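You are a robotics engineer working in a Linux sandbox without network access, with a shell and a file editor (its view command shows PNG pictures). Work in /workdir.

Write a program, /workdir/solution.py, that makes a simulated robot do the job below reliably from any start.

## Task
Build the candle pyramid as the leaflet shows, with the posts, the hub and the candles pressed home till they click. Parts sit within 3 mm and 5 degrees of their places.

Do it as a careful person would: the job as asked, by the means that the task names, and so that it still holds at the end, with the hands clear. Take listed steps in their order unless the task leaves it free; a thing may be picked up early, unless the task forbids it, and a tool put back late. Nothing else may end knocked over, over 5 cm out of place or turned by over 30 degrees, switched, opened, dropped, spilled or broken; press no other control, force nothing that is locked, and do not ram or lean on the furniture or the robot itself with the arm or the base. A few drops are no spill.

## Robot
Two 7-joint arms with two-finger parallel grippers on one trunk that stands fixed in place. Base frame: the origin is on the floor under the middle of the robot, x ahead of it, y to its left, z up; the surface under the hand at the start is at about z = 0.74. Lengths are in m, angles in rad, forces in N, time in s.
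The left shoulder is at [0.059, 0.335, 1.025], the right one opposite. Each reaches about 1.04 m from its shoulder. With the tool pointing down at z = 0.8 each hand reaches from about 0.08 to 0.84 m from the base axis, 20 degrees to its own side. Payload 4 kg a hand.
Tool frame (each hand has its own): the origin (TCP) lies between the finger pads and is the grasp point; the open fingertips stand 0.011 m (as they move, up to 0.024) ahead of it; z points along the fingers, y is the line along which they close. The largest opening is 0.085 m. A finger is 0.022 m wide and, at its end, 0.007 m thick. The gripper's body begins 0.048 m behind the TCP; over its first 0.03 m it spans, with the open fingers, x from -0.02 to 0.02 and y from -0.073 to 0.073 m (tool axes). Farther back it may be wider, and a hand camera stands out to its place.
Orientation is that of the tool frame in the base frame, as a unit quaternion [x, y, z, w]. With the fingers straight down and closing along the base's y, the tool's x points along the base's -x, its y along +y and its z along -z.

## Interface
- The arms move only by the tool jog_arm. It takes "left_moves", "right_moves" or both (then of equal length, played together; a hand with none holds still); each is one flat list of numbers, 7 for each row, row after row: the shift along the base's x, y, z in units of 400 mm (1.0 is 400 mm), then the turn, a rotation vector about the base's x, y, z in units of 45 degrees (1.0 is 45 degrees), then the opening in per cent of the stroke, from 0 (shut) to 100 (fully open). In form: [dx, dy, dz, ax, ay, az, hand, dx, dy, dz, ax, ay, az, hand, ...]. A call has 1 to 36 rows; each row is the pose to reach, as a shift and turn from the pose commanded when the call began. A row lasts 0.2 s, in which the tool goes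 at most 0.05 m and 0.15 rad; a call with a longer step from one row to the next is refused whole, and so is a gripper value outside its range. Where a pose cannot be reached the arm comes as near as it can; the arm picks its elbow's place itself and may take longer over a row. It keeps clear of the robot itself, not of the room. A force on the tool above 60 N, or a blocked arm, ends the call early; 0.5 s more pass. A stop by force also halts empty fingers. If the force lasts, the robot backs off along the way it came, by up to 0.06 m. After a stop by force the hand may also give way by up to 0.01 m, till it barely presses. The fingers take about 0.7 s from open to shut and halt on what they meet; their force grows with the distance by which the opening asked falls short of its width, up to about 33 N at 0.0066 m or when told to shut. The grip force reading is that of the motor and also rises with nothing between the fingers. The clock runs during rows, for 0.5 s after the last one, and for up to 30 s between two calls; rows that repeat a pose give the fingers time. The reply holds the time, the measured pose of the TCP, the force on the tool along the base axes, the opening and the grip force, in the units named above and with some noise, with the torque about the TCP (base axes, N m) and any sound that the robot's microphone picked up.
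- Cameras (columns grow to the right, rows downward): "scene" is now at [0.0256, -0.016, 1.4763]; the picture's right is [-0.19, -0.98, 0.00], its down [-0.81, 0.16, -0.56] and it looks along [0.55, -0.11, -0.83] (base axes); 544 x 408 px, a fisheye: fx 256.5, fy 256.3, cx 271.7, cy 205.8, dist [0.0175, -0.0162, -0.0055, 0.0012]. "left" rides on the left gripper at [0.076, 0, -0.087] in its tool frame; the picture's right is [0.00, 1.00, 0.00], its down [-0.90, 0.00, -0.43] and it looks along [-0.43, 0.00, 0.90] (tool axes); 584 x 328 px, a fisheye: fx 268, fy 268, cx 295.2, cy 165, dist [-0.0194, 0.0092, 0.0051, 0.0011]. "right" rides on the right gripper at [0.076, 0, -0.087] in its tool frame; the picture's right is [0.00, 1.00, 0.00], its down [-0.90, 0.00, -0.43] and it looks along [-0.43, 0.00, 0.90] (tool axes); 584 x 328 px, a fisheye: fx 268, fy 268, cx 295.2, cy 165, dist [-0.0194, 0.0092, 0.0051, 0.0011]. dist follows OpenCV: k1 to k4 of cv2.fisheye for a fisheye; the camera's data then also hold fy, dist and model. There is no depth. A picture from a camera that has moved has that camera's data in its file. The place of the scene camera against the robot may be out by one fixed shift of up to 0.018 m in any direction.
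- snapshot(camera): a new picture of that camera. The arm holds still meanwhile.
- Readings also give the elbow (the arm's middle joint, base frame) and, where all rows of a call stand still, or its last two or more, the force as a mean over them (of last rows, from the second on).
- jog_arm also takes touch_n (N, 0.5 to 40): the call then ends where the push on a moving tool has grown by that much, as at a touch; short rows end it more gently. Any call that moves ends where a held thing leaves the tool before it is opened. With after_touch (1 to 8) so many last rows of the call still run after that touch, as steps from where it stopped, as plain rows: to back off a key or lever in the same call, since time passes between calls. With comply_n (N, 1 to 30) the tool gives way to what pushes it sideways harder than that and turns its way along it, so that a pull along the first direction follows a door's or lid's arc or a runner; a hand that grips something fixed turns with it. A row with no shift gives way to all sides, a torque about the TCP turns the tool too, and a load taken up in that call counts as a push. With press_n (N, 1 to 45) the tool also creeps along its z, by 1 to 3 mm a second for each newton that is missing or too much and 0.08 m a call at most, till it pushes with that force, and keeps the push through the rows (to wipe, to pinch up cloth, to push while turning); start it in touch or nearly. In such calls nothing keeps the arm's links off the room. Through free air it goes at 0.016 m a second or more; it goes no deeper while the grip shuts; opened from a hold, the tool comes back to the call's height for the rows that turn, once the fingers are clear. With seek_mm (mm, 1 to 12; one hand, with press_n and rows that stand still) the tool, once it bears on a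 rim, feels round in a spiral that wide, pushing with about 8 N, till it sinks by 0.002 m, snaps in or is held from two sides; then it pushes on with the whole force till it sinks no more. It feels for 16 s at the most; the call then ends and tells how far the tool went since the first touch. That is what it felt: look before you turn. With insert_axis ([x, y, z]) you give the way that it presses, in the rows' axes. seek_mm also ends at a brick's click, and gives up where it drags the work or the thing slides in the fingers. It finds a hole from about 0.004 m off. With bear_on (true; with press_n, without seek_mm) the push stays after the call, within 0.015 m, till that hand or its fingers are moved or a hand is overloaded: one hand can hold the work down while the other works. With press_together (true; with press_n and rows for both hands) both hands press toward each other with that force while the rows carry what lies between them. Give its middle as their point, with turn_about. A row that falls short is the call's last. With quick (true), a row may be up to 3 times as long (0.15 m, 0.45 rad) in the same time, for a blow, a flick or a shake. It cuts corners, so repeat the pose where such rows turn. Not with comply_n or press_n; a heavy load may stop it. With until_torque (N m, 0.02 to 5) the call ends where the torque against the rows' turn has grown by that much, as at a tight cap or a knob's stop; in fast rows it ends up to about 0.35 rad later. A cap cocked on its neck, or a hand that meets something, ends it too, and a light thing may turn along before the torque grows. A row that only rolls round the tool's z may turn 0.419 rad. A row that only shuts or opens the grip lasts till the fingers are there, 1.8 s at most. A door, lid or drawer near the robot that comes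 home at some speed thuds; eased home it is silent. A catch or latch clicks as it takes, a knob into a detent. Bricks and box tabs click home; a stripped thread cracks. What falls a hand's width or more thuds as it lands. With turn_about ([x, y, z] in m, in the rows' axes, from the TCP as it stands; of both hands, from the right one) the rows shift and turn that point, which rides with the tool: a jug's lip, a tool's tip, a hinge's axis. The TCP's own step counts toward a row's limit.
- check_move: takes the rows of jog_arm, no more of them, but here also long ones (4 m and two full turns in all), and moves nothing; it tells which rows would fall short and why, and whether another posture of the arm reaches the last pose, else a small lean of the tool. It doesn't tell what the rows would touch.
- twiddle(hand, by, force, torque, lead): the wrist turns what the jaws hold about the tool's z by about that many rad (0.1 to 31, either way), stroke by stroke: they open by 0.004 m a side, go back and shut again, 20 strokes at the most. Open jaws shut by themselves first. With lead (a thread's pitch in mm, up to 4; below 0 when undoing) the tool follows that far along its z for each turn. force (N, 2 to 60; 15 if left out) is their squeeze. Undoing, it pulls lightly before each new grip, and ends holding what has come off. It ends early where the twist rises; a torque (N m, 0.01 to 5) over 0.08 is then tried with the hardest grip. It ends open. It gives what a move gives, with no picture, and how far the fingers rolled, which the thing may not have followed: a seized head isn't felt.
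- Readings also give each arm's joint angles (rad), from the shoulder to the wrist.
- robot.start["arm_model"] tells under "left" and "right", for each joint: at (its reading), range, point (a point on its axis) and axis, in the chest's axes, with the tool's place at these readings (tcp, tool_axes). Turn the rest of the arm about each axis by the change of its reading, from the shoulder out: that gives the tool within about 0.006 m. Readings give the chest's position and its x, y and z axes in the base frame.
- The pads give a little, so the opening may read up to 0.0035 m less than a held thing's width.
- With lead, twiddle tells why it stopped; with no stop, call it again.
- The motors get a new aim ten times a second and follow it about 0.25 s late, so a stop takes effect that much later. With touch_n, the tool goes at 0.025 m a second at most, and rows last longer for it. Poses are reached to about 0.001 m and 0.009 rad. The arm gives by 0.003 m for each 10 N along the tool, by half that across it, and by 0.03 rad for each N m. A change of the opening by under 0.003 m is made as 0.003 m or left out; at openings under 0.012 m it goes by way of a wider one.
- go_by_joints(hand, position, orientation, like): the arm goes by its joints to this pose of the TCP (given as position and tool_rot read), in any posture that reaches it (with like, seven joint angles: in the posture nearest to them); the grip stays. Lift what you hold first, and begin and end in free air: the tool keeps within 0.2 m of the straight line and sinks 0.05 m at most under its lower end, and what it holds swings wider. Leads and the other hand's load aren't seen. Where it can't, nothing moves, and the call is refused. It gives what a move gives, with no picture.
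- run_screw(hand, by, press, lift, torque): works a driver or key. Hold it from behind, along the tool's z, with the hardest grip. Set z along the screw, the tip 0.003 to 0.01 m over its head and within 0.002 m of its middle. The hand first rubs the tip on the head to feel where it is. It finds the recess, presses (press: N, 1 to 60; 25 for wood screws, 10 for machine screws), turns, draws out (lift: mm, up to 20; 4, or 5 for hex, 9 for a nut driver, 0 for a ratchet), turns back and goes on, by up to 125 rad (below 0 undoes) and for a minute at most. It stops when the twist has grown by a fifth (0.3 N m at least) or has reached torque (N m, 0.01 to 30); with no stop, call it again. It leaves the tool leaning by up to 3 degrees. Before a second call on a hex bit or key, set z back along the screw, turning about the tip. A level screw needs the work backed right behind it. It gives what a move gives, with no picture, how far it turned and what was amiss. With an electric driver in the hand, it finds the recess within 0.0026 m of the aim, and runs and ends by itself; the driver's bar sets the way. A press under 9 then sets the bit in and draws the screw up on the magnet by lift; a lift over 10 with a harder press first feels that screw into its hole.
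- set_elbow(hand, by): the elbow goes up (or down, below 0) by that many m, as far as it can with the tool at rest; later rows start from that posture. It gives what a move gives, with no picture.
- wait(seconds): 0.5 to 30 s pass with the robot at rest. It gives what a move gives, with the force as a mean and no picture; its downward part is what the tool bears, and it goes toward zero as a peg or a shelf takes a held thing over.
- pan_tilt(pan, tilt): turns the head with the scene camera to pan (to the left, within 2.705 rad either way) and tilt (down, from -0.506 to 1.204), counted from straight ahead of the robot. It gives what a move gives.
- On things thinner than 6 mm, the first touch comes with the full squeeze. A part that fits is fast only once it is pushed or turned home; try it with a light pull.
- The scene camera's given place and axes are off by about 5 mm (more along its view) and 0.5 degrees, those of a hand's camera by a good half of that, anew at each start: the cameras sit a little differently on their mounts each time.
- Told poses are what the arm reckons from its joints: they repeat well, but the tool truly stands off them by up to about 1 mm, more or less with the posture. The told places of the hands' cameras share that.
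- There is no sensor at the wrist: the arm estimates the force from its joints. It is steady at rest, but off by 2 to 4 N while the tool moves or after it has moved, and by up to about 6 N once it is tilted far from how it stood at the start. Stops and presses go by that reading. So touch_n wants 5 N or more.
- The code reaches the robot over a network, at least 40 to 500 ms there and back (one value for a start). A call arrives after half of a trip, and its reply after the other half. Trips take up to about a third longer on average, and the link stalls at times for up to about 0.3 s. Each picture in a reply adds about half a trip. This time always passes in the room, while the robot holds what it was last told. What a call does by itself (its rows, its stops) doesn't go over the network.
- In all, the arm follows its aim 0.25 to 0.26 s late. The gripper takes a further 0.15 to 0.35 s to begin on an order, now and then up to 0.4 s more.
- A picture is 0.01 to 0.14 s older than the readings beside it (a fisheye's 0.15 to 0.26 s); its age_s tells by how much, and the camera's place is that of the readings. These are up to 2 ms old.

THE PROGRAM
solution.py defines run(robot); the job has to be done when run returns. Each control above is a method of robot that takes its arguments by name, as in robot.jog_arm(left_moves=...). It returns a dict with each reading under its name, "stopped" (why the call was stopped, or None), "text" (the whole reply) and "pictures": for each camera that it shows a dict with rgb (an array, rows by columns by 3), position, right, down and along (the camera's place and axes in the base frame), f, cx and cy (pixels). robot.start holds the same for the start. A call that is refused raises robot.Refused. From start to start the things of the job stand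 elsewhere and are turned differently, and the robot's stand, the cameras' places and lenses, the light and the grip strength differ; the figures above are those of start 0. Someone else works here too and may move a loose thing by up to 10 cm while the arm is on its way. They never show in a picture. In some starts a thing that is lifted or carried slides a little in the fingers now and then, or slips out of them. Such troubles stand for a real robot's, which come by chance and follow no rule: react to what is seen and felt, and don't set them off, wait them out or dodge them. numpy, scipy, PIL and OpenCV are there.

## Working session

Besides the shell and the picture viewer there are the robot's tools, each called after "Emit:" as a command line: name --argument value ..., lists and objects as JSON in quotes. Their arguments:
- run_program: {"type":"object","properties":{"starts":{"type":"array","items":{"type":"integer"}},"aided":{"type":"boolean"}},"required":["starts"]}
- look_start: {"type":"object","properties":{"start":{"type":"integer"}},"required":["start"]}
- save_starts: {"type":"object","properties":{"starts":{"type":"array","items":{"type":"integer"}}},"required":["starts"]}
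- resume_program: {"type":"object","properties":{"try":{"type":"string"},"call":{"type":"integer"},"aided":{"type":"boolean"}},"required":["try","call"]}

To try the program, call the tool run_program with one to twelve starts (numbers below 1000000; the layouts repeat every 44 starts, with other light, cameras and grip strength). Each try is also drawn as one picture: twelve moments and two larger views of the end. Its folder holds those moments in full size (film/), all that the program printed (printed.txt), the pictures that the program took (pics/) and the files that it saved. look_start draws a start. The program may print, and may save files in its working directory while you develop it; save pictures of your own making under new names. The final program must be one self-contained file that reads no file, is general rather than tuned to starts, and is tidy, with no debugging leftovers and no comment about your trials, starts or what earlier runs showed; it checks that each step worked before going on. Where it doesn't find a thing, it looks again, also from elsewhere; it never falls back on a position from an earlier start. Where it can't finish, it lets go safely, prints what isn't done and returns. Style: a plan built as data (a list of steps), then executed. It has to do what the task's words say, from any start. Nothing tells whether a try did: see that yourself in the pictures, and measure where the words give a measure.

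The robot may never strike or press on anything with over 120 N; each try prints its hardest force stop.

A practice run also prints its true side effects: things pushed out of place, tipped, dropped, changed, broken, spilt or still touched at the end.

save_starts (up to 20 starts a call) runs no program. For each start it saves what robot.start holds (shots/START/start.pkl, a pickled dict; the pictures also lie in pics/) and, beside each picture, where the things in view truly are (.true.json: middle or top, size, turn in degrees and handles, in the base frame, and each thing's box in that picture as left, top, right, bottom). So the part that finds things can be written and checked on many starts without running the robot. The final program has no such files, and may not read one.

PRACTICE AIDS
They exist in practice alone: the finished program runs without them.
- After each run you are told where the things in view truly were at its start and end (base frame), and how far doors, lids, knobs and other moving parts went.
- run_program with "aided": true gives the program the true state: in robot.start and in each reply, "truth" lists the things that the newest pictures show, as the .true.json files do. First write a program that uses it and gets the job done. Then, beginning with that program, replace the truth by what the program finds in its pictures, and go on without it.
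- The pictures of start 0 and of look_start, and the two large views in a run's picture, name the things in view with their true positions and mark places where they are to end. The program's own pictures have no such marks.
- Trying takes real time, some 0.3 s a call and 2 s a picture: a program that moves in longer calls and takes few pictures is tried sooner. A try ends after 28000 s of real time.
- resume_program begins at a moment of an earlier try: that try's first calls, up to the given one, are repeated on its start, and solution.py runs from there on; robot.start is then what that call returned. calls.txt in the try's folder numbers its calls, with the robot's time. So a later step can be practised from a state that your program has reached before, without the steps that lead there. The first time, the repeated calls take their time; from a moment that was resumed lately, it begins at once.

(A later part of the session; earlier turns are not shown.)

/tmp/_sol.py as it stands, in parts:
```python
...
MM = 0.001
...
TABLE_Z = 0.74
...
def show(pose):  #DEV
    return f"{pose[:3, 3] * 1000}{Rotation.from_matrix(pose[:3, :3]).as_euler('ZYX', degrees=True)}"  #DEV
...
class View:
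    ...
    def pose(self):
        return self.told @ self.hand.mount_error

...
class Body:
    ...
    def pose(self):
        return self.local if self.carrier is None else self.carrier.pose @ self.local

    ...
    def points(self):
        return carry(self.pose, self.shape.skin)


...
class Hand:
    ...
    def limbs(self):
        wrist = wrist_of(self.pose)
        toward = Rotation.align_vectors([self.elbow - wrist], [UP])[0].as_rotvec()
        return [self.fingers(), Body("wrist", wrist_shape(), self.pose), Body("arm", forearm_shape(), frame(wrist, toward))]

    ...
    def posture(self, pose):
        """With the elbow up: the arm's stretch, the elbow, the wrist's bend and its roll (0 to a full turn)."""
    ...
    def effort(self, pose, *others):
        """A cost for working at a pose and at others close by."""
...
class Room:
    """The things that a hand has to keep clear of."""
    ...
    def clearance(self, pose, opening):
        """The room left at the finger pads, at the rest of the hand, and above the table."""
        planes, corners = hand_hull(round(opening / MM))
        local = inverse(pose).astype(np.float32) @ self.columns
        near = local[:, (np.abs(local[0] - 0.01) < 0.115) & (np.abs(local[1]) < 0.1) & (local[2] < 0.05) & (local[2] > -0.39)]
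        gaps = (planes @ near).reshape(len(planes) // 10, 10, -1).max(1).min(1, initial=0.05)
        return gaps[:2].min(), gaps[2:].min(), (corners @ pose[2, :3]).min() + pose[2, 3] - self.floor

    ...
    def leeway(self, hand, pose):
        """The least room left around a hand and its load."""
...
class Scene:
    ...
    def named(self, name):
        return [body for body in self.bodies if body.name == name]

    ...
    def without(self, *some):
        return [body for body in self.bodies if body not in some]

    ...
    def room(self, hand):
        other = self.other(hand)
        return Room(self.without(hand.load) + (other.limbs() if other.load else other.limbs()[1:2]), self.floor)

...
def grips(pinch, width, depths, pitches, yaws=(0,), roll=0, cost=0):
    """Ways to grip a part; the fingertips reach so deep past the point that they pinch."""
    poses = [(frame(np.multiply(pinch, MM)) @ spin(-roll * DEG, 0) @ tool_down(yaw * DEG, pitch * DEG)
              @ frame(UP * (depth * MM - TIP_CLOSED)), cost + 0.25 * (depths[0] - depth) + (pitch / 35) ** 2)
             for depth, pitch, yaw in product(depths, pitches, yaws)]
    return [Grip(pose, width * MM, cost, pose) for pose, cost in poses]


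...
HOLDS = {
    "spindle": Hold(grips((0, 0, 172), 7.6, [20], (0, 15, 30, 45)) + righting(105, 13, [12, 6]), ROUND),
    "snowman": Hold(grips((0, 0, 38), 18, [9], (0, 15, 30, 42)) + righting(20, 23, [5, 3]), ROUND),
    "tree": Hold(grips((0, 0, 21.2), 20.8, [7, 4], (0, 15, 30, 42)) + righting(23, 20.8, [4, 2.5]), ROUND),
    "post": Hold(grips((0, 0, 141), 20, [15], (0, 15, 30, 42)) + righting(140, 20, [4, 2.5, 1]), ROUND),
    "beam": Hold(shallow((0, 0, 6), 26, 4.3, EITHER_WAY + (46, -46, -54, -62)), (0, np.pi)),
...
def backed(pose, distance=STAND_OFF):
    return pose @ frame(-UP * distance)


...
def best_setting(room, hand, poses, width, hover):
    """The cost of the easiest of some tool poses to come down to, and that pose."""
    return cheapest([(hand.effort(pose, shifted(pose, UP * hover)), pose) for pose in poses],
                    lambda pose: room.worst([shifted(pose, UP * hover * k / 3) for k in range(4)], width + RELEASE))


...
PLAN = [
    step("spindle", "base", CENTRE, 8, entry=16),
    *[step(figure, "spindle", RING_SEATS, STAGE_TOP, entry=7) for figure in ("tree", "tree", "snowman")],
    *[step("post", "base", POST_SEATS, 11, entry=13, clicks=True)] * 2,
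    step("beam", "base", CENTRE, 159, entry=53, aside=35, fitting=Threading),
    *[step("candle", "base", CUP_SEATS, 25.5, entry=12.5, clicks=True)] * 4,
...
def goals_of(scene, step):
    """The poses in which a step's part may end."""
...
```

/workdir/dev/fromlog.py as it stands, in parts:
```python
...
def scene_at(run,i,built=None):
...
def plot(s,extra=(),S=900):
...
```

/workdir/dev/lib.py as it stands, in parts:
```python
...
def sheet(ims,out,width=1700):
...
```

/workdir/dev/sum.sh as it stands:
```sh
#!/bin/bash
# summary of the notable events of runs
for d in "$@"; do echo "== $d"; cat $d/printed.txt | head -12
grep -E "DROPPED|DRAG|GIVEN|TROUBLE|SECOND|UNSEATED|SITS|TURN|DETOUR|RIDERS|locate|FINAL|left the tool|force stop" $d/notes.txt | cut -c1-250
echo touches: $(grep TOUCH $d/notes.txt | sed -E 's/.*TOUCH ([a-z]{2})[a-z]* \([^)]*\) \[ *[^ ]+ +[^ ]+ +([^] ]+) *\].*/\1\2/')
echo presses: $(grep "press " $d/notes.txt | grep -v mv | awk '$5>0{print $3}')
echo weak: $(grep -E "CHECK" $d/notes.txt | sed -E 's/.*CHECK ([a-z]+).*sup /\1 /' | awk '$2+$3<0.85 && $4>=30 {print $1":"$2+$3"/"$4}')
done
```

Emit:
run_program --starts '[26,27,32,29,30,31,33,2]' --aided true

```text
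start 26: the program ran to its end; ended at 1847 s after 758 calls; force stops 0; side effects: none; picture: runs/027_start26/film.png
truly, at the start (base frame, m): pyramid base middle [0.52, -0.087, 0.759], turned -7.0 degrees; stage spindle middle [0.528, 0.125, 0.845], turned -94.0 degrees; snowman middle [0.365, -0.168, 0.771], turned -105.0 degrees; fir tree middle [0.374, 0.233, 0.77], turned -46.0 degrees; fir tree middle [0.612, 0.187, 0.77], turned -36.0 degrees; cross beam middle [0.334, -0.022, 0.746], turned 88.0 degrees; wooden vane middle [0.373, -0.28, 0.764], turned 0.0 degrees; wooden vane middle [0.433, -0.521, 0.747], turned 155.0 degrees; wooden vane middle [0.373, -0.4, 0.764], turned 0.0 degrees; wooden vane middle [0.537, -0.26, 0.764], turned 8.0 degrees; wooden vane middle [0.546, -0.32, 0.764], turned 8.0 degrees; wooden vane middle [0.574, -0.452, 0.747], turned 36.0 degrees; turned post middle [0.537, 0.28, 0.827], turned -94.0 degrees; turned post middle [0.534, 0.225, 0.827], turned -94.0 degrees; vane hub middle [0.342, 0.119, 0.758], turned 2.0 degrees; red candle middle [0.44, 0.301, 0.781], turned -90.0 degrees
truly, at the end (base frame, m): pyramid base middle [0.519, -0.087, 0.759], turned -7.0 degrees; stage spindle middle [0.519, -0.088, 0.849], turned -114.0 degrees; snowman middle [0.544, -0.07, 0.805], turned -113.0 degrees; fir tree middle [0.522, -0.118, 0.804], turned 64.0 degrees; fir tree middle [0.491, -0.075, 0.804], turned -120.0 degrees; cross beam middle [0.52, -0.087, 0.905], turned -7.0 degrees; wooden vane middle [0.465, -0.045, 0.957], turned 142.0 degrees; wooden vane middle [0.455, -0.113, 0.957], turned -158.0 degrees; wooden vane middle [0.51, -0.156, 0.956], turned -98.0 degrees; wooden vane middle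 [0.53, -0.019, 0.956], turned 82.0 degrees; wooden vane middle [0.584, -0.062, 0.956], turned 22.0 degrees; wooden vane middle [0.574, -0.131, 0.956], turned -38.0 degrees; turned post middle [0.586, -0.095, 0.834], turned 95.0 degrees; turned post middle [0.451, -0.079, 0.834], turned -66.0 degrees; vane hub middle [0.52, -0.088, 0.956], turned -38.0 degrees; red candle middle [0.557, -0.155, 0.803], turned -1.0 degrees

start 27: the program ran to its end; ended at 3763 s after 1337 calls; force stops 0; side effects: none; picture: runs/027_start27/film.png
truly, at the start (base frame, m): pyramid base middle [0.734, -0.007, 0.759], turned -103.0 degrees; stage spindle middle [0.784, 0.232, 0.845], turned -78.0 degrees; snowman middle [0.523, -0.112, 0.771], turned -141.0 degrees; fir tree middle [0.53, 0.393, 0.77], turned -28.0 degrees; fir tree middle [0.514, 0.134, 0.77], turned -156.0 degrees; cross beam middle [0.559, 0.012, 0.746], turned -72.0 degrees; wooden vane middle [0.485, -0.239, 0.747], turned -100.0 degrees; wooden vane middle [0.63, -0.423, 0.747], turned -77.0 degrees; wooden vane middle [0.606, -0.265, 0.747], turned -106.0 degrees; wooden vane middle [0.717, -0.175, 0.764], turned 5.0 degrees; wooden vane middle [0.722, -0.234, 0.764], turned 5.0 degrees; wooden vane middle [0.784, -0.355, 0.747], turned 82.0 degrees; turned post middle [0.751, 0.384, 0.827], turned -78.0 degrees; turned post middle [0.763, 0.33, 0.827], turned -78.0 degrees; vane hub middle [0.637, 0.179, 0.758], turned -85.0 degrees; red candle middle [0.639, 0.406, 0.781], turned -81.0 degrees
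truly, at the end (base frame, m): pyramid base middle [0.74, -0.008, 0.759], turned -105.0 degrees; stage spindle middle [0.739, -0.007, 0.849], turned 147.0 degrees; snowman middle [0.708, -0.006, 0.805], turned -71.0 degrees; fir tree middle [0.754, -0.036, 0.804], turned -136.0 degrees; fir tree middle [0.757, 0.019, 0.804], turned 142.0 degrees; cross beam middle [0.74, -0.007, 0.905], turned -105.0 degrees; wooden vane middle [0.483, -0.24, 0.747], turned -100.0 degrees; wooden vane middle [0.703, 0.053, 0.956], turned 122.0 degrees; wooden vane middle [0.67, -0.008, 0.956], turned -178.0 degrees; wooden vane middle [0.776, -0.064, 0.957], turned -58.0 degrees; wooden vane middle [0.772, 0.055, 0.956], turned 62.0 degrees; wooden vane middle [0.706, -0.067, 0.957], turned -118.0 degrees; turned post middle [0.758, 0.058, 0.834], turned -90.0 degrees; turned post middle [0.723, -0.074, 0.834], turned -121.0 degrees; vane hub middle [0.739, -0.006, 0.956], turned -178.0 degrees; red candle middle [0.667, -0.036, 0.803], turned 15.0 degrees
Mishap: the right arm refused: it found no way there; nothing moved
Stopped: it does not get on
Not in place: vane

start 32: the program ran to its end; ended at 2115 s after 774 calls; force stops 0; side effects: none; picture: runs/027_start32/film.png
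truly, at the start (base frame, m): pyramid base middle [0.677, -0.159, 0.759], turned -100.0 degrees; stage spindle middle [0.731, 0.053, 0.845], turned -95.0 degrees; snowman middle [0.469, -0.023, 0.771], turned 176.0 degrees; fir tree middle [0.503, 0.136, 0.77], turned 125.0 degrees; fir tree middle [0.468, 0.041, 0.77], turned -4.0 degrees; cross beam middle [0.502, -0.172, 0.746], turned -75.0 degrees; wooden vane middle [0.52, -0.321, 0.764], turned -4.0 degrees; wooden vane middle [0.516, -0.38, 0.764], turned -4.0 degrees; wooden vane middle [0.496, -0.533, 0.747], turned -159.0 degrees; wooden vane middle [0.706, -0.316, 0.747], turned 165.0 degrees; wooden vane middle [0.766, -0.56, 0.747], turned -12.0 degrees; wooden vane middle [0.839, -0.411, 0.747], turned -7.0 degrees; turned post middle [0.745, 0.207, 0.827], turned -95.0 degrees; turned post middle [0.74, 0.153, 0.827], turned -95.0 degrees; vane hub middle [0.566, 0.027, 0.758], turned 160.0 degrees; red candle middle [0.577, 0.27, 0.781], turned -83.0 degrees
truly, at the end (base frame, m): pyramid base middle [0.678, -0.159, 0.759], turned -100.0 degrees; stage spindle middle [0.678, -0.159, 0.849], turned 36.0 degrees; snowman middle [0.697, -0.185, 0.805], turned -28.0 degrees; fir tree middle [0.692, -0.13, 0.804], turned -51.0 degrees; fir tree middle [0.647, -0.162, 0.804], turned 16.0 degrees; cross beam middle [0.677, -0.158, 0.905], turned 80.0 degrees; wooden vane middle [0.747, -0.152, 0.957], turned 6.0 degrees; wooden vane middle [0.637, -0.103, 0.957], turned 126.0 degrees; wooden vane middle [0.706, -0.096, 0.957], turned 66.0 degrees; wooden vane middle [0.609, -0.166, 0.956], turned -174.0 degrees; wooden vane middle [0.65, -0.223, 0.956], turned -114.0 degrees; wooden vane middle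 [0.72, -0.215, 0.956], turned -54.0 degrees; turned post middle [0.69, -0.092, 0.834], turned -104.0 degrees; turned post middle [0.666, -0.226, 0.834], turned -70.0 degrees; vane hub middle [0.678, -0.159, 0.956], turned 66.0 degrees; red candle middle [0.748, -0.124, 0.803], turned -27.0 degrees

start 29: the program ran to its end; ended at 1731 s after 708 calls; force stops 0; side effects: none; picture: runs/027_start29/film.png
truly, at the start (base frame, m): pyramid base middle [0.569, 0.018, 0.759], turned -85.0 degrees; stage spindle middle [0.656, 0.215, 0.845], turned -88.0 degrees; snowman middle [0.402, 0.294, 0.771], turned 158.0 degrees; fir tree middle [0.418, 0.375, 0.77], turned -98.0 degrees; fir tree middle [0.337, 0.333, 0.77], turned 96.0 degrees; cross beam middle [0.391, 0.123, 0.746], turned -84.0 degrees; wooden vane middle [0.402, -0.1, 0.747], turned 71.0 degrees; wooden vane middle [0.429, -0.294, 0.764], turned -7.0 degrees; wooden vane middle [0.521, -0.368, 0.747], turned -16.0 degrees; wooden vane middle [0.56, -0.131, 0.747], turned 157.0 degrees; wooden vane middle [0.571, -0.24, 0.764], turned 0.0 degrees; wooden vane middle [0.692, -0.231, 0.747], turned 95.0 degrees; turned post middle [0.651, 0.37, 0.827], turned -88.0 degrees; turned post middle [0.653, 0.315, 0.827], turned -88.0 degrees; vane hub middle [0.548, 0.198, 0.758], turned 84.0 degrees; red candle middle [0.494, 0.42, 0.781], turned -85.0 degrees
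truly, at the end (base frame, m): pyramid base middle [0.569, 0.018, 0.759], turned -85.0 degrees; stage spindle middle [0.569, 0.017, 0.849], turned -137.0 degrees; snowman middle [0.56, -0.012, 0.805], turned -145.0 degrees; fir tree middle [0.548, 0.04, 0.804], turned 124.0 degrees; fir tree middle [0.599, 0.023, 0.804], turned -175.0 degrees; cross beam middle [0.569, 0.017, 0.905], turned 95.0 degrees; wooden vane middle [0.501, 0.036, 0.956], turned 163.0 degrees; wooden vane middle [0.516, -0.031, 0.955], turned -137.0 degrees; wooden vane middle [0.618, 0.063, 0.958], turned 43.0 degrees; wooden vane middle [0.634, -0.005, 0.957], turned -17.0 degrees; wooden vane middle [0.552, 0.083, 0.957], turned 103.0 degrees; wooden vane middle [0.582, -0.052, 0.956], turned -77.0 degrees; turned post middle [0.576, -0.05, 0.834], turned -127.0 degrees; turned post middle [0.563, 0.085, 0.834], turned -52.0 degrees; vane hub middle [0.567, 0.016, 0.956], turned -137.0 degrees; red candle middle [0.511, -0.034, 0.803], turned 17.0 degrees

start 30: the program ran to its end; ended at 2105 s after 799 calls; force stops 0; side effects: none; picture: runs/027_start30/film.png
truly, at the start (base frame, m): pyramid base middle [0.6, -0.17, 0.759], turned -6.0 degrees; stage spindle middle [0.615, 0.023, 0.841], turned 113.0 degrees; snowman middle [0.364, 0.097, 0.771], turned 174.0 degrees; fir tree middle [0.551, 0.292, 0.77], turned 70.0 degrees; fir tree middle [0.422, 0.238, 0.77], turned -106.0 degrees; cross beam middle [0.432, -0.143, 0.746], turned -87.0 degrees; wooden vane middle [0.379, -0.307, 0.762], turned 166.0 degrees; wooden vane middle [0.41, -0.561, 0.747], turned 15.0 degrees; wooden vane middle [0.526, -0.566, 0.747], turned 68.0 degrees; wooden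 vane middle [0.571, -0.33, 0.764], turned 0.0 degrees; wooden vane middle [0.465, -0.407, 0.747], turned -125.0 degrees; wooden vane middle [0.67, -0.477, 0.747], turned 35.0 degrees; turned post middle [0.582, 0.21, 0.827], turned -66.0 degrees; turned post middle [0.605, 0.16, 0.827], turned -66.0 degrees; vane hub middle [0.414, 0.007, 0.758], turned -101.0 degrees; red candle middle [0.49, 0.251, 0.781], turned -90.0 degrees
truly, at the end (base frame, m): pyramid base middle [0.601, -0.17, 0.759], turned -5.0 degrees; stage spindle middle [0.6, -0.171, 0.849], turned -102.0 degrees; snowman middle [0.621, -0.148, 0.806], turned -81.0 degrees; fir tree middle [0.571, -0.164, 0.804], turned -157.0 degrees; fir tree middle [0.61, -0.2, 0.804], turned -14.0 degrees; cross beam middle [0.601, -0.171, 0.905], turned -5.0 degrees; wooden vane middle [0.553, -0.223, 0.956], turned -132.0 degrees; wooden vane middle [0.579, -0.105, 0.957], turned 108.0 degrees; wooden vane middle [0.532, -0.157, 0.956], turned 168.0 degrees; wooden vane middle [0.668, -0.186, 0.957], turned -12.0 degrees; wooden vane middle [0.647, -0.12, 0.957], turned 48.0 degrees; wooden vane middle [0.621, -0.238, 0.956], turned -72.0 degrees; turned post middle [0.533, -0.164, 0.834], turned 34.0 degrees; turned post middle [0.669, -0.177, 0.834], turned -41.0 degrees; vane hub middle [0.6, -0.172, 0.956], turned -132.0 degrees; red candle middle [0.653, -0.112, 0.803], turned 34.0 degrees

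start 31: the program ran to its end; ended at 1904 s after 707 calls; force stops 0; side effects: none; picture: runs/027_start31/film.png
truly, at the start (base frame, m): pyramid base middle [0.54, -0.094, 0.759], turned -90.0 degrees; stage spindle middle [0.603, 0.092, 0.845], turned -83.0 degrees; snowman middle [0.722, 0.082, 0.771], turned -115.0 degrees; fir tree middle [0.425, 0.064, 0.77], turned -168.0 degrees; fir tree middle [0.586, 0.32, 0.77], turned -88.0 degrees; cross beam middle [0.367, -0.09, 0.746], turned -91.0 degrees; wooden vane middle [0.362, -0.245, 0.747], turned 175.0 degrees; wooden vane middle [0.423, -0.345, 0.764], turned 0.0 degrees; wooden vane middle [0.427, -0.535, 0.747], turned -144.0 degrees; wooden vane middle [0.569, -0.285, 0.764], turned -5.0 degrees; wooden vane middle [0.609, -0.495, 0.747], turned -101.0 degrees; wooden vane middle [0.634, -0.377, 0.747], turned 40.0 degrees; turned post middle [0.583, 0.246, 0.827], turned -83.0 degrees; turned post middle [0.59, 0.192, 0.827], turned -83.0 degrees; vane hub middle [0.35, 0.242, 0.758], turned -36.0 degrees; red candle middle [0.478, 0.333, 0.781], turned -90.0 degrees
truly, at the end (base frame, m): pyramid base middle [0.541, -0.094, 0.759], turned -90.0 degrees; stage spindle middle [0.54, -0.093, 0.849], turned 171.0 degrees; snowman middle [0.512, -0.104, 0.805], turned -155.0 degrees; fir tree middle [0.545, -0.064, 0.804], turned -70.0 degrees; cross beam middle [0.541, -0.094, 0.905], turned -90.0 degrees; wooden vane middle [0.362, -0.245, 0.747], turned 175.0 degrees; wooden vane middle [0.47, -0.087, 0.956], turned 175.0 degrees; wooden vane middle [0.51, -0.03, 0.956], turned 115.0 degrees; wooden vane middle [0.5, -0.15, 0.957], turned -125.0 degrees; wooden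 vane middle [0.419, 0.099, 0.751], turned 146.0 degrees; wooden vane middle [0.579, -0.036, 0.956], turned 55.0 degrees; turned post middle [0.54, -0.026, 0.834], turned -52.0 degrees; turned post middle [0.541, -0.162, 0.834], turned -22.0 degrees; vane hub middle [0.539, -0.093, 0.956], turned 175.0 degrees; red candle middle [0.477, -0.049, 0.803], turned 9.0 degrees; red candle middle [0.478, -0.141, 0.803], turned 6.0 degrees
Mishap: there is no free way for the right hand
Mishap: the right hand cannot get a view of the base
Mishap: the right hand cannot get a view of the base
Mishap: the right hand cannot get a view of the base
Mishap: the right hand cannot get a view of the base
Mishap: the right hand cannot get a view of the base
Mishap: the right hand cannot get a view of the base
Mishap: the right hand cannot get a view of the base
Mishap: the right hand cannot get a view of the base
Mishap: the right hand cannot get a view of the base
Stopped: the right hand cannot get a view of the base
Not in place: vane, vane

start 33: the program ran to its end; ended at 1497 s after 496 calls; force stops 0; side effects: none; picture: runs/027_start33/film.png
truly, at the start (base frame, m): pyramid base middle [0.586, -0.001, 0.759], turned -98.0 degrees; stage spindle middle [0.607, 0.206, 0.845], turned -111.0 degrees; snowman middle [0.331, 0.104, 0.771], turned -29.0 degrees; fir tree middle [0.391, 0.281, 0.77], turned -176.0 degrees; fir tree middle [0.353, 0.167, 0.77], turned 78.0 degrees; cross beam middle [0.381, 0.031, 0.746], turned -90.0 degrees; wooden vane middle [0.373, -0.141, 0.753], turned -123.0 degrees; wooden vane middle [0.384, -0.273, 0.753], turned -82.0 degrees; wooden vane middle [0.437, -0.396, 0.747], turned -43.0 degrees; wooden vane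 middle [0.63, -0.155, 0.747], turned 169.0 degrees; wooden vane middle [0.655, -0.219, 0.747], turned -5.0 degrees; wooden vane middle [0.632, -0.366, 0.747], turned 87.0 degrees; turned post middle [0.664, 0.351, 0.827], turned -111.0 degrees; turned post middle [0.644, 0.299, 0.827], turned -111.0 degrees; vane hub middle [0.436, 0.181, 0.758], turned -68.0 degrees; red candle middle [0.482, 0.449, 0.781], turned -91.0 degrees
truly, at the end (base frame, m): pyramid base middle [0.586, -0.001, 0.759], turned -98.0 degrees; stage spindle middle [0.591, 0.003, 0.849], turned -109.0 degrees; snowman middle [0.613, 0.022, 0.803], turned 82.0 degrees; fir tree middle [0.56, 0.011, 0.805], turned 13.0 degrees; fir tree middle [0.595, -0.029, 0.805], turned -32.0 degrees; cross beam middle [0.381, 0.031, 0.746], turned -90.0 degrees; wooden vane middle [0.373, -0.141, 0.753], turned -123.0 degrees; wooden vane middle [0.384, -0.273, 0.753], turned -82.0 degrees; wooden vane middle [0.437, -0.396, 0.747], turned -43.0 degrees; wooden vane middle [0.63, -0.155, 0.747], turned 169.0 degrees; wooden vane middle [0.655, -0.219, 0.747], turned -5.0 degrees; wooden vane middle [0.632, -0.366, 0.747], turned 87.0 degrees; turned post middle [0.577, -0.068, 0.834], turned -173.0 degrees; turned post middle [0.596, 0.066, 0.834], turned 141.0 degrees; vane hub middle [0.436, 0.181, 0.758], turned -68.0 degrees; red candle middle [0.482, 0.449, 0.781], turned -91.0 degrees
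Mishap: no hand gets at the beam
Mishap: no hand gets at the beam
Mishap: no hand gets at the beam
Mishap: no hand gets at the beam
Mishap: no hand gets at the beam
Mishap: no hand gets at the beam
Mishap: no hand gets at the beam
Mishap: no hand gets at the beam
Mishap: no hand gets at the beam
Mishap: no hand gets at the beam
Stopped: no hand gets at the beam
Not in place: beam, candle, candle, candle, candle, hub, vane, vane, vane, vane, vane, vane

start 2: the program ran to its end; ended at 2297 s after 809 calls; force stops 0; side effects: none; picture: runs/027_start2/film.png
truly, at the start (base frame, m): pyramid base middle [0.61, -0.04, 0.759], turned -90.0 degrees; stage spindle middle [0.632, 0.157, 0.845], turned -98.0 degrees; snowman middle [0.748, 0.134, 0.771], turned 12.0 degrees; fir tree middle [0.776, 0.388, 0.77], turned -89.0 degrees; fir tree middle [0.416, 0.401, 0.77], turned -72.0 degrees; cross beam middle [0.427, -0.046, 0.746], turned -101.0 degrees; wooden vane middle [0.504, -0.244, 0.747], turned 87.0 degrees; wooden vane middle [0.45, -0.471, 0.747], turned -91.0 degrees; wooden vane middle [0.473, -0.35, 0.764], turned 0.0 degrees; wooden vane middle [0.683, -0.18, 0.747], turned 161.0 degrees; wooden vane middle [0.706, -0.289, 0.747], turned -29.0 degrees; wooden vane middle [0.65, -0.432, 0.747], turned -11.0 degrees; turned post middle [0.653, 0.31, 0.827], turned -98.0 degrees; turned post middle [0.645, 0.256, 0.827], turned -98.0 degrees; vane hub middle [0.473, 0.128, 0.758], turned 78.0 degrees; red candle middle [0.539, 0.373, 0.781], turned -91.0 degrees
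truly, at the end (base frame, m): pyramid base middle [0.612, -0.04, 0.759], turned -90.0 degrees; stage spindle middle [0.612, -0.04, 0.849], turned -80.0 degrees; snowman middle [0.633, -0.065, 0.805], turned 113.0 degrees; fir tree middle [0.581, -0.045, 0.804], turned -5.0 degrees; fir tree middle [0.623, -0.01, 0.804], turned -4.0 degrees; cross beam middle [0.612, -0.04, 0.905], turned 90.0 degrees; wooden vane middle [0.681, -0.03, 0.956], turned 9.0 degrees; wooden vane middle [0.544, -0.051, 0.956], turned -171.0 degrees; wooden vane middle [0.587, -0.105, 0.956], turned -111.0 degrees; wooden vane middle [0.637, 0.024, 0.957], turned 69.0 degrees; wooden vane middle [0.656, -0.094, 0.956], turned -51.0 degrees; wooden vane middle [0.569, 0.013, 0.957], turned 129.0 degrees; turned post middle [0.612, 0.028, 0.834], turned 143.0 degrees; turned post middle [0.613, -0.108, 0.834], turned 105.0 degrees; vane hub middle [0.612, -0.041, 0.956], turned -171.0 degrees; red candle middle [0.549, 0.005, 0.803], turned 54.0 degrees
```

```bash
cd /workdir/dev; ./sum.sh ../runs/027_start{26,32,29,30,2,31} | cut -c1-200
```

```text
== ../runs/027_start26
[194|265|41] DETOUR 4.42 right 11.80 [ 496.7 -267.4  763.3][ 8.7  1.  -1.7] [400.3  44.2 753. ][ 60.   11.  -29.5]
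[1274|1392|183] RIDERS spindle 3 [(2, 1), (2, -2), (2, 3), (1, 120), (1, 122), (1, 124)]
[1618|1780|249] SECOND vane [-0.1 -0.1  0.5][-0.6  0.3 -0.1] sup 0.77 0.56 143
[1837|2036|290] FINAL base:759/0 beam:905/0 candle:803/0 hub:956/0 post:834/0 post:834/0 snowman:805/0 spindle:849/0 tree:804/0 tree:804/0 vane:956/3 vane:956/3 vane:956/3 vane:956/3 vane:957/3 vane:9
touches: sp13.8 sp-0.5 tr-1.1 tr0. sn-0.7 po2.2 po1.8 be0.4 ca2.4 ca2.8 ca9.4 ca-0.1 ca-0.4 hu-0.5 va11.8 va-0.6 va1.4 va-0.7 va13.3 va14.1 va1.1 va-0.7 va0.3
presses: 17 22 22 22 17 17 22
weak:
== ../runs/027_start32
[986|1037|115] TURN 1.50 beam right -60.00 of -60.00
[1262|1324|156] SECOND candle [-0.4 -0.9  0.8][-1.8  0.6 -0. ] sup 0.73 0.51 66
[1294|1357|158] SECOND candle [-0.4 -1.4  1.3][-0.6  0.3 -0. ] sup 0.76 0.52 66
[1333|1399|158] TURN 1.40 beam right 59.89 of 59.89
[1467|1536|169] RIDERS spindle 3 [(2, -1), (3, -3)]
[1832|1958|252] TURN 1.49 vane right -60.00 of -60.00
[1938|2065|257] TURN 1.62 vane right -60.00 of -60.00
[2099|2212|276] FINAL base:759/0 beam:905/0 candle:803/0 hub:956/0 post:834/0 post:834/0 snowman:805/0 spindle:849/0 tree:804/0 tree:804/0 vane:956/3 vane:956/3 vane:956/3 vane:957/3 vane:957/3 vane:9
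touches: sp0.7 tr-1.2 tr-0.5 sn-3.6 po1.3 po1.6 be0.7 ca2.4 ca0.8 ca1.4 ca1.6 hu-0. va1. va-0.6 va-1.2 va-3. va-0.7 va-1.3
presses: 22 22 17 17 17 17 17
weak:
== ../runs/027_start29
[1363|1471|183] TURN 1.26 vane left -30.00 of -30.00
[1723|1869|260] FINAL base:759/0 beam:905/0 candle:803/0 hub:956/1 post:834/0 post:834/0 snowman:805/1 spindle:849/1 tree:804/1 tree:804/1 vane:955/4 vane:956/4 vane:956/4 vane:957/3 vane:957/3 vane:9
touches: sp0.5 tr-0. tr0.1 sn-1.3 po2.3 po2.2 be39.6 be0.7 ca10.4 ca2.2 ca-0.7 ca2.2 ca1.6 hu-0.1 va-0.1 va-1.2 va-0.1 va-0.4 va0.1 va-0.9
presses: 17 17 17 17 17 17 12
weak:
== ../runs/027_start30
[83|75|11] locate rack 3 [(1.08, 0), (0.85, 0), (1.02, 0)]
[218|289|54] DETOUR 3.37 right 11.80 [ 529.8 -329.4  763.8][ 0.1  1.3 -0.7] [365.1 138.8 753. ][ 30.   11.  -29.5]
[1454|1525|192] SECOND vane [0.1 0.  0. ][-0.1 -0.3 -0.1] sup 0.84 0.61 155
[1837|2122|410] DRAG vane right [ 496.1 -371.6  790.1][   0.    0. -176.] [-35.   0.   0.]
[1875|2159|422] DETOUR 9.34 left 11.80 [ 489.9 -379.6  750.2][-127.8    0.2  -61.5] [384.   19.6 754. ][-30.    9.5 -34. ]
[1924|2209|436] DETOUR 9.19 left 11.80 [ 489.7 -379.5  750.5][-127.3    0.5  -60.5] [384.   19.6 754. ][-30.    9.5 -34. ]
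[2095|2376|462] FINAL base:759/0 beam:905/0 candle:803/0 hub:956/0 post:834/0 post:834/0 snowman:806/0 spindle:849/0 tree:804/0 tree:804/0 vane:956/3 vane:956/3 vane:956/4 vane:957/3 vane:957/3 vane:9
touches: sp0.6 tr-1. tr-2.5 sn-3.5 po2.7 po2.4 be0.5 ca10.1 ca2. ca2.1 ca2.1 ca1.6 hu0.7 va11.6 va11.7 va-0.6 va-0.5 va0.7 va-0.6 va-0.1 va-0.1
presses: 17 17 22 22 22 17 22
weak:
== ../runs/027_start2
[1129|1193|154] TURN 1.52 beam left 90.00 of 90.00
[1314|1368|166] SECOND candle [ 0.2 -0.8 -1.5][1.6 0.1 0. ] sup 0.77 0.40 69
[1354|1411|167] TURN 1.49 beam left -89.19 of -89.19
[1981|2149|328] DETOUR 5.97 right 11.80 [ 669.6 -270.7  753.7][-28.6  10.6 -30. ] [440.3 104.2 753. ][ 60.   11.  -29.5]
[2018|2197|351] DETOUR 6.10 right 11.80 [ 669.6 -270.5  753.9][-28.8  10.5 -30.4] [440.3 104.2 753. ][ 60.   11.  -29.5]
[2280|2452|406] FINAL base:759/0 beam:905/0 candle:803/0 hub:956/0 post:834/0 post:834/0 snowman:805/0 spindle:849/0 tree:804/0 tree:804/0 vane:956/3 vane:956/3 vane:956/3 vane:956/3 vane:957/3 vane:9
touches: sp-0.2 tr0.5 tr4.9 tr0.9 sn-3.7 po1. po1.6 be0.4 ca2.3 ca1.8 ca1.3 ca11.9 ca10.7 ca1.2 hu0.6 va1.1 va0.1 va-0.5 va1. va0.2 va0.5
presses: 22 17 17 17 17 17 12
weak:
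== ../runs/027_start31
Mishap: there is no free way for the right hand
Mishap: the right hand cannot get a view of the base
Mishap: the right hand cannot get a view of the base
Mishap: the right hand cannot get a view of the base
Mishap: the right hand cannot get a view of the base
Mishap: the right hand cannot get a view of the base
Mishap: the right hand cannot get a view of the base
Mishap: the right hand cannot get a view of the base
Mishap: the right hand cannot get a view of the base
Mishap: the right hand cannot get a view of the base
Stopped: the right hand cannot get a view of the base
Not in place: vane, vane
[89|78|10] locate rack 3 [(1.03, 0), (0.91, 0), (0.85, 0)]
[1550|1552|175] TURN 1.08 vane right -120.00 of -120.00
[1683|1723|212] DETOUR 5.87 right 16.70 [ 615.1 -455.1  752.6][-100.7   10.4  -29.5] [455.8  80.3 753. ][150.   11.  -29.5]
[1722|1783|241] DETOUR 5.85 right 16.70 [ 615.1 -455.2  753.2][-100.7   10.5  -30. ] [455.8  80.3 753. ][150.   11.  -29.5]
[1818|1893|263] SECOND vane [ -2.    0.2 -12.6][ 8.7 13.7 -4.2] sup 0.16 0.05 154
[1863|1942|275] DETOUR 11.67 right 11.80 [454.5  77.9 746.5][145.7  -5.7 -75.8] [379.   61.  755.1][-90.    9.5 -34. ]
[1903|1983|285] DETOUR 11.83 left 11.80 [454.1  77.2 746.5][145.5  -5.6 -75.7] [379.   61.  758.8][-90.    9.5 -34. ]
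[1903|1984|286] TROUBLE there is no free way for the right hand
[1903|1989|291] TROUBLE the right hand cannot get a view of the base
[1903|1995|296] TROUBLE the right hand cannot get a view of the base
[1903|2001|301] TROUBLE the right hand cannot get a view of the base
[1903|2007|306] TROUBLE the right hand cannot get a view of the base
[1903|2012|312] TROUBLE the right hand cannot get a view of the base
[1903|2019|317] TROUBLE the right hand cannot get a view of the base
[1903|2029|322] TROUBLE the right hand cannot get a view of the base
[1903|2040|327] TROUBLE the right hand cannot get a view of the base
[1903|2051|333] TROUBLE the right hand cannot get a view of the base
touches: sp-0.7 tr-0.2 tr4.5 tr0.3 sn-1.9 po2.4 po1.1 be38.9 be38.8 be38.8 be38.8 be0.1 ca1.8 ca1.2 ca2.6 ca3. hu-0.4 va-0.7 va1.5 va12.4 va-0.5 va-1.4
presses: 17 17 22 22 17 22 12
weak:
```

```bash
cd /workdir/dev; grep -n "DRAG\|TROUBLE" ../runs/027_start27/notes.txt | cut -c1-140 | head -14; n=$(grep -n DRAG ../runs/027_start27/notes.txt | head -1 | cut -d: -f1); sed -n "$n,$((n+22))p" ../runs/027_start27/notes.txt | cut -c1-200; echo; n=$(grep -n TROUBLE ../runs/027_start31/notes.txt | head -1 | cut -d: -f1); sed -n "$((n-16)),$((n+4))p" ../runs/027_start31/notes.txt | cut -c1-200
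```

```text
1058:[2147|2327|365] TROUBLE the right arm refused: it found no way there; nothing moved
1309:[2653|2809|450] DRAG vane right [ 488.4 -195.   789. ][  90.    0. -176.] [ -0. -35.   0.]
1321:[2687|2841|459] DRAG vane right [ 487.9 -195.   788.9][  90.    0. -176.] [ -0. -35.   0.]
1346:[2765|2914|476] DRAG vane right [ 487.5 -194.8  790. ][  90.    0. -176.] [ -0. -35.   0.]
1359:[2807|2952|484] DRAG vane right [ 487.6 -195.1  789.1][  90.    0. -176.] [ -0. -35.   0.]
1372:[2845|2988|493] DRAG vane right [ 487.5 -195.   789.1][  90.    0. -176.] [ -0. -35.   0.]
1384:[2883|3024|501] DRAG vane right [ 487.4 -195.1  788.9][  90.    0. -176.] [ -0. -35.   0.]
1396:[2919|3058|510] DRAG vane right [ 487.1 -195.5  789.4][  90.    0. -176.] [ -0. -35.   0.]
1408:[2955|3095|520] DRAG vane right [ 487.3 -195.1  788.9][  90.    0. -176.] [ -0. -35.   0.]
1420:[2993|3131|529] DRAG vane right [ 487.3 -195.1  789.5][  90.    0. -176.] [ -0. -35.   0.]
1432:[3030|3166|539] DRAG vane right [ 487.  -195.2  789.1][  90.    0. -176.] [ -0. -35.   0.]
1444:[3068|3200|548] DRAG vane right [ 487.3 -195.4  789.2][  90.    0. -176.] [ -0. -35.   0.]
1456:[3104|3235|556] DRAG vane right [ 486.8 -195.2  788.7][  90.    0. -176.] [ -0. -35.   0.]
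1468:[3140|3269|566] DRAG vane right [ 487.1 -195.3  789. ][  90.    0. -176.] [ -0. -35.   0.]
[2653|2809|450] DRAG vane right [ 488.4 -195.   789. ][  90.    0. -176.] [ -0. -35.   0.]
[2663|2814|450]    mv r 2 [ 471.7 -215.2  837.2] err [-0.1  0.  -0.1][-0.   0.2 -0. ] w 0.00 F [ 1.4 -1.2 -1. ] q [-0.   0.6 -0.6  1.9  0.8  0.8  1. ]  
[2666|2816|450]    mv r 13 [ 488.8 -194.2  809.5] err [0.4 0.8 0.5][ 0.1 -0.   0.2] w 0.00 F [-0.5 -0.7  0.6] q [-0.1  0.8 -0.6  1.7  0.5  0.9  0.8]  
[2670|2819|450]    mv r 15 [ 488.6 -195.6  783.8] err [ 0.2 -0.6 -0.2][ 0.1 -0.  -0.2] w 0.00 F [1.8 1.1 0.8] q [-0.1  0.8 -0.6  1.8  0.5  0.8  0.8] {'touch_n': 6} 
[2672|2820|450]    mv r 7 [ 488.6 -195.3  815.6] err [ 0.   0.3 -0.2][0. 0. 0.] w 0.00 F [-1.5 -1.3 -0.3] q [-0.1  0.8 -0.6  1.7  0.5  0.9  0.8]  
[2672|2821|450] elbow 0.02 0.01
[2676|2823|451]    mv r 10 [ 480.7 -212.1  838.5] err [ 0.1 -0.   0.5][0.  0.2 0. ] w 0.00 F [ 2.5  0.5 -0.1] q [ 0.2  0.6 -0.3  1.8  0.4  0.8  1. ]  
[2681|2827|451]    mv r 23 [ 512.6 -239.6  838. ] err [-0.1 -0.6  0. ][-0.2 -0.1  0.1] w 0.00 F [-0.3  1.9  0.2] q [ 0.2  0.7  0.1  1.6 -0.1  1.  -0.1]  
[2687|2832|451]    mv r 23 [ 480.6 -266.   838.1] err [ 0.  -0.   0.1][ 0.2  0.1 -0.2] w 0.00 F [ 0.6 -0.7  0.3] q [ 0.3  0.6  0.4  1.9 -0.6  0.8 -1.3]  
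[2687|2838|456] examine vane ('[-0.4 -0.  -0.1][-0.2 -1.1  0.1]', 31, 0.8, 0.52)
[2687|2838|456] TRUTH vane [-0.1  0.1  0.3] yaw -100.00 -100 tilt 32 31.41
[2687|2838|456] PLAN vane
[2687|2841|459] DRAG vane right [ 487.9 -195.   788.9][  90.    0. -176.] [ -0. -35.   0.]
[2696|2847|459]    mv r 2 [ 480.6 -266.   838. ] err [ 0.   0.  -0.1][0. 0. 0.] w 0.00 F [ 0.6 -0.7  0.4] q [ 0.3  0.6  0.4  1.9 -0.6  0.8 -1.3]  
[2701|2850|459]    mv r 24 [ 485.6 -213.5  816.7] err [-0.3  0.4  0. ][ 0.2 -0.   0.1] w 0.00 F [-0.4 -0.2 -0.1] q [ 0.1  0.6 -0.1  1.8  0.   0.7  0.4]  
[2704|2852|459]    mv r 12 [ 488.3 -195.1  808.5] err [ 0.4 -0.1 -0.4][-0.3 -0.1 -0.2] w 0.00 F [-1.1 -2.5 -0.3] q [ 0.1  0.7 -0.3  1.7  0.3  0.8  1. ]  
[2708|2855|459]    mv r 15 [ 488. -195.  784.] err [0.1 0.  0.1][ 0.3 -0.2  0.3] w 0.00 F [0.2 0.7 0.9] q [ 0.1  0.8 -0.3  1.8  0.3  0.7  1. ] {'touch_n': 6} 
[2710|2856|459]    mv r 7 [ 487.3 -194.9  816.6] err [-0.7  0.1  0.6][ 0.  0. -0.] w 0.00 F [ 2.   1.5 -1.3] q [ 0.1  0.7 -0.4  1.7  0.3  0.8  1. ]  
[2713|2858|459]    mv r 10 [ 480.3 -212.8  837.7] err [-0.  -0.6 -0.2][ 0.   0.2 -0.1] w 0.00 F [ 2.2  1.6 -0.1] q [ 0.2  0.6 -0.3  1.8  0.5  0.8  1. ]  
[2718|2862|459]    mv r 23 [ 512.8 -238.6  837.8] err [ 0.4  0.5 -0.1][-0.1  0.3 -0.1] w 0.00 F [-1.5 -0.7  1.7] q [ 0.2  0.7  0.1  1.6 -0.1  1.1 -0.1]  
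[2723|2867|459]    mv r 23 [ 480.4 -266.   837.2] err [ 0.   0.  -0.7][-0.5  0.   0.1] w 0.00 F [ 1.3  1.4 -1.6] q [ 0.3  0.6  0.4  1.9 -0.6  0.7 -1.3]  
[2723|2873|464] examine vane ('[-0.4  0.2  0.6][0.9 1.3 0.3]', 33, 0.75, 0.51)
[2723|2873|464] TRUTH vane [ 0.2 -0.2  0.1] yaw -100.00 -100 tilt 32 32.99

[1858|1925|263]    mv l 11 [447.1  99.5 836.1] err [-0.1  0.  -0.9][ 0.1 -0.  -0.1] w 21.60 F [-1.7  0.   0.1] q [ 0.5  0.7  0.1  1.6 -0.2  1.  -0.4]  
[1863|1928|263]    mv l 20 [425.3 126.1 837.7] err [ 0.7 -0.3  0.7][ 0.1  0.1 -0.1] w 21.60 F [ 0.8 -1.1  0. ] q [ 0.6  0.5  0.4  2.  -0.6  0.7 -1.3]  
[1863|1938|271] examine vane ('[-1.  -1.8 -5.5][ 47.6 -11.7  -1.7]', 76, 0.84, 0.62)
[1863|1938|271] TRUTH vane [-0.7 -0.6 -0. ] yaw 146.00 146 tilt 77 75.88
[1863|1938|271] PLAN vane
[1863|1942|275] DETOUR 11.67 right 11.80 [454.5  77.9 746.5][145.7  -5.7 -75.8] [379.   61.  755.1][-90.    9.5 -34. ]
[1881|1952|275]    mv l 24 [ 387.1  427.5 1021. ] err [-0.   0.5 -0.1][-0.4  0.2 -0. ] w 21.60 F [-1.3  0.5  0.5] q [-0.1  0.1  0.3  1.8 -0.1  1.2  1.3]  
[1884|1954|275]    mv l 15 [ 359.5  559.7 1099.7] err [-0.5 -0.3 -0.3][-0.  -0.4  0. ] w 21.60 F [ 0.7 -0.6  1.5] q [-0.4  0.1  0.3  1.5 -0.   1.5  2.8]  
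[1890|1957|275]    mv r 24 [391.6  99.9 841.4] err [-0.7  0.4 -0.8][-0.2  0.  -0.1] w 24.80 F [-1.6 -0.3 -0.1] q [ 0.7  0.8 -0.5  1.6  0.6  0.9  1.7]  
[1891|1957|275]    mv r 2 [393.1  99.6 842.5] err [0.8 0.1 0.3][ 0.  -0.1 -0.2] w 24.80 F [-0.9 -0.7 -0.3] q [ 0.7  0.8 -0.5  1.6  0.6  0.9  1.7]  
[1897|1962|275]    mv r 23 [424.7 126.3 842.3] err [ 0.3 -0.2  0.1][ 0.2  0.2 -0. ] w 24.80 F [ 0.2 -0.2 -0.3] q [ 0.9  1.  -0.1  1.   0.1  1.3  0.4]  
[1903|1966|275]    mv r 21 [446.8  99.1 841.8] err [-0.2 -0.5 -0.4][-0.1 -0.1  0.2] w 24.80 F [ 0.5 -0.6 -0.6] q [ 0.8  0.9  0.2  1.1 -0.2  1.3 -0.6]  
[1903|1981|282] examine vane ('[-0.4 -0.6 -0. ][-0.1  0.  -0.2]', 76, 0.82, 0.63)
[1903|1981|282] TRUTH vane [-0.3 -0.1  0. ] yaw 146.00 145 tilt 77 75.76
[1903|1981|282] PLAN vane
[1903|1983|285] DETOUR 11.83 left 11.80 [454.1  77.2 746.5][145.5  -5.6 -75.7] [379.   61.  758.8][-90.    9.5 -34. ]
[1903|1984|286] TROUBLE there is no free way for the right hand
[1903|1989|291] TROUBLE the right hand cannot get a view of the base
[1903|1995|296] TROUBLE the right hand cannot get a view of the base
[1903|2001|301] TROUBLE the right hand cannot get a view of the base
[1903|2007|306] TROUBLE the right hand cannot get a view of the base
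```

```bash
cd /workdir/dev; export OMP_NUM_THREADS=1; sed -n 1050,1064p ../runs/027_start27/notes.txt | cut -c1-200; grep -v "   mv" ../runs/027_start33/notes.txt | grep -n -B8 -A4 -m1 "PLAN beam" | cut -c1-200; cat > t70.py <<'E'
from fromlog import *
s,L=scene_at('../runs/027_start33',-1)
pickle.dump(([(b.name,b.pose,b.carrier and b.carrier.name) for b in s.bodies],s.table),open('scenes/beam33.pkl','wb'))
ims=[plot(s,S=600)]
v=s.named('beam')[0]; print(show(v.pose)); room=Room(s.without(v),TABLE_Z)
for h in s.hands:
    for g in HOLDS['beam'].grips[:5]:
        P=v.pose@g.pose; print(h.side,round(h.effort(P,backed(P)),1),(np.array(room.clearance(P,g.width+5*MM))*1000).round(1),best_setting(room,h,[q@g.end for q in goals_of(s,PLAN[6])],g.width,.073)[0])
s,L=scene_at('../runs/027_start31',-1)
pickle.dump(([(b.name,b.pose,b.carrier and b.carrier.name) for b in s.bodies],s.table),open('scenes/trap31.pkl','wb')); pickle.dump(L[-1]['tool'],open('scenes/trap31_tool.pkl','wb'))
h=s.hands[1]; h.pose=L[-1]['tool']; h.grip=h.opening=.0248; h.roll=np.pi-0.6; h.elbow=h.posture(h.pose)[1]; print(show(h.pose),h.posture(h.pose),s.room(h).leeway(h,h.pose))
ims.append(plot(s,[b.points()[::3] for b in h.limbs()],S=600)); sheet(ims,'/workdir/v/a.png',1900)
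E
python3 t70.py
```

```text
[2136|2316|364]    mv r 2 [ 579.   138.6 1129.8] err [-0.2  0.  -0.2][-0.1 -0.1 -0.1] w 12.00 F [ 1.3  0.9 -0.1] q [ 0.3  0.4 -0.4  1.5 -0.6  0.4  0.3]  
[2140|2320|364]    mv r 16 [579.1 138.5 802.9] err [0.4 0.4 0.1][ 0.1 -0.   0.1] w 12.00 F [ 0.  -0.1  1.1] q [-0.   1.3 -1.   1.8 -0.4 -0.4  0.8]  
[2140|2321|364] held vane [-0.7  0.1 -0.8][-0.1  0.1  0.1] sup 0.70 0.52 21
[2140|2321|365] TRUTH vane [ 0.2  2.3 -2.6] yaw -151.00 -149 tilt 34 32.29
[2142|2323|365]    mv r 5 [578.7 137.6 778.6] err [-0.6 -0.4  0.1][ 0.   0.2 -0.3] w 12.00 F [-0.1 -1.4  0.5] q [-0.   1.3 -1.   1.8 -0.3 -0.4  0.8]  
[2144|2325|365]    mv r 7 [579.8 139.2 773.6] err [0.5 1.2 3.1][-0.1  0.2  0.2] w 12.00 F [ 0.7 -0.8  1.1] q [-0.   1.3 -1.   1.7 -0.3 -0.4  0.8] {'touch_n': 6} stopped in row 7 (right hand): the forc
[2145|2326|365]    mv r 2 [579.9 139.2 773.8] err [0.1 0.  0.2][0. 0. 0.] w 20.00 F [ 0.7 -0.7  1.1] q [-0.   1.3 -1.   1.7 -0.3 -0.4  0.8]  
[2147|2327|365]    mv r 5 [564.2 111.1 796.9] err [0.  0.6 0.1][0. 0. 0.] w 20.00 F [1.  2.7 0.9] q [-0.1  1.3 -1.   1.9 -0.3 -0.5  0.7]  
[2147|2327|365] TROUBLE the right arm refused: it found no way there; nothing moved
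[2151|2329|365]    mv r 16 [ 564.5  110.1 1100.1] err [ 0.3 -1.   0.1][ 0. -0.  0.] w 20.00 F [-1.   0.8  1.1] q [ 0.2  0.4 -0.5  1.6 -0.7  0.3  0.4]  
[2152|2330|365]    mv r 1 [ 563.8  110.5 1130. ] err [-0.7  0.4  0. ][ 0. -0.  0.] w 20.00 F [-0.6  1.2  0.8] q [ 0.2  0.4 -0.5  1.6 -0.6  0.4  0.3]  
[2165|2338|365]    mv r 24 [ 643.    -7.8 1027.3] err [-0.3 -0.5 -0.4][-0.4  0.   0.2] w 20.00 F [ 0.6 -1.1 -0.5] q [ 0.4  0.9 -0.5  0.7  0.5  1.5  2.5]  
[2171|2342|365]    mv r 24 [ 696.4 -106.9  989.5] err [-0.   0.3  0.5][-0.   0.2 -0.2] w 20.00 F [-0.9  1.4  0.5] q [ 0.1  0.8 -0.2  0.9 -0.1  1.2  0.8]  
[2176|2345|365]    mv r 24 [ 714.1 -143.4  942.7] err [ 0.5 -0.6 -0.3][-0.2  0.2  0.2] w 20.00 F [-1.9  0.3  0.3] q [ 0.   0.9  0.1  1.  -0.7  1.2 -1.2]  
[2178|2347|365]    mv r 7 [ 715.5 -146.8  937.5] err [-0.2  0.4  0.2][ 0.1 -0.3  0.1] w 20.00 F [-0.2  1.6  1.9] q [ 0.   0.9  0.1  1.1 -0.8  1.2 -1.4]  
121-[765|784|94] TRUTH post [ 0.3 -0.1  1.3] yaw -173.00 7 tilt 0 0.43
122-[765|784|94] host base [-0.1 -0.2  0.1][-0. -0.  0.] sup 0.75 0.57 759
123-[771|791|94] TOUCH post (0.0, 0.0) [ 0.1 -0.1  2.2][ 0.  -0.1  0.1]
124-[773|793|94] press 12 1.95 0
125-[774|795|94] press 17 1.57 0
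126-[776|798|94] press 22 -0.83 1
127-[790|810|95] CHECK post [-0.3 -0.3  0.2][-0.1  0.1 -0. ] sup 0.83 0.59 316
128-[790|810|95] TRUTH post [-0.3 -0.2  3.2] yaw -173.00 7 tilt 0 0.19
129:[790|811|95] PLAN beam 3.34 right [381.3  35.2 765.8][  89.9   11.7 -179.9] [586.1  -5.1 923.9][ -98.2   12.1 -179.8] 48.00
130-[813|832|98] examine beam ('[-0.5 -0.5 -1.1][-0.4  0.   0.2]', 0, 0.87, 0.77)
131-[813|832|98] TRUTH beam [0.2 0.7 2.8] yaw -90.00 90 tilt 0 0.13
132-[813|832|98] PLAN beam
133-[813|833|98] TROUBLE no hand gets at the beam
[381.47  31.01 737.49][90.07  0.17  0.17]
left 0.6 [50.  50.  -0.1] 3.800986603936229
left 0.6 [50. 50. -0.] 2.917918509618165
left 3.2 [50.  50.  -0.1] 2.8683747267469015
left 0.7 [50.  28.1 -0.1] 2.6334383323492885
left 2.9 [50.  49.6 -0.1] 2.628948749901032
right 1.2 [50.  50.  -0.1] 3.7064738393290546
right 2.2 [50. 50. -0.] 2.5273362314114434
right 2.9 [50.  50.  -0.1] 2.417852342324324
right 3.3 [50.  28.1 -0.1] 2.364197559949381
right 4.1 [50.  49.6 -0.1] 2.3082666211481935
[446.8  99.1 841.8][  0.22   9.87 179.9 ] (np.float64(0.6312544243039984), array([ 0.3 , -0.1 ,  1.28]), np.float64(1.263918120021158), np.float64(2.411994183033184)) 0.026161306
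```

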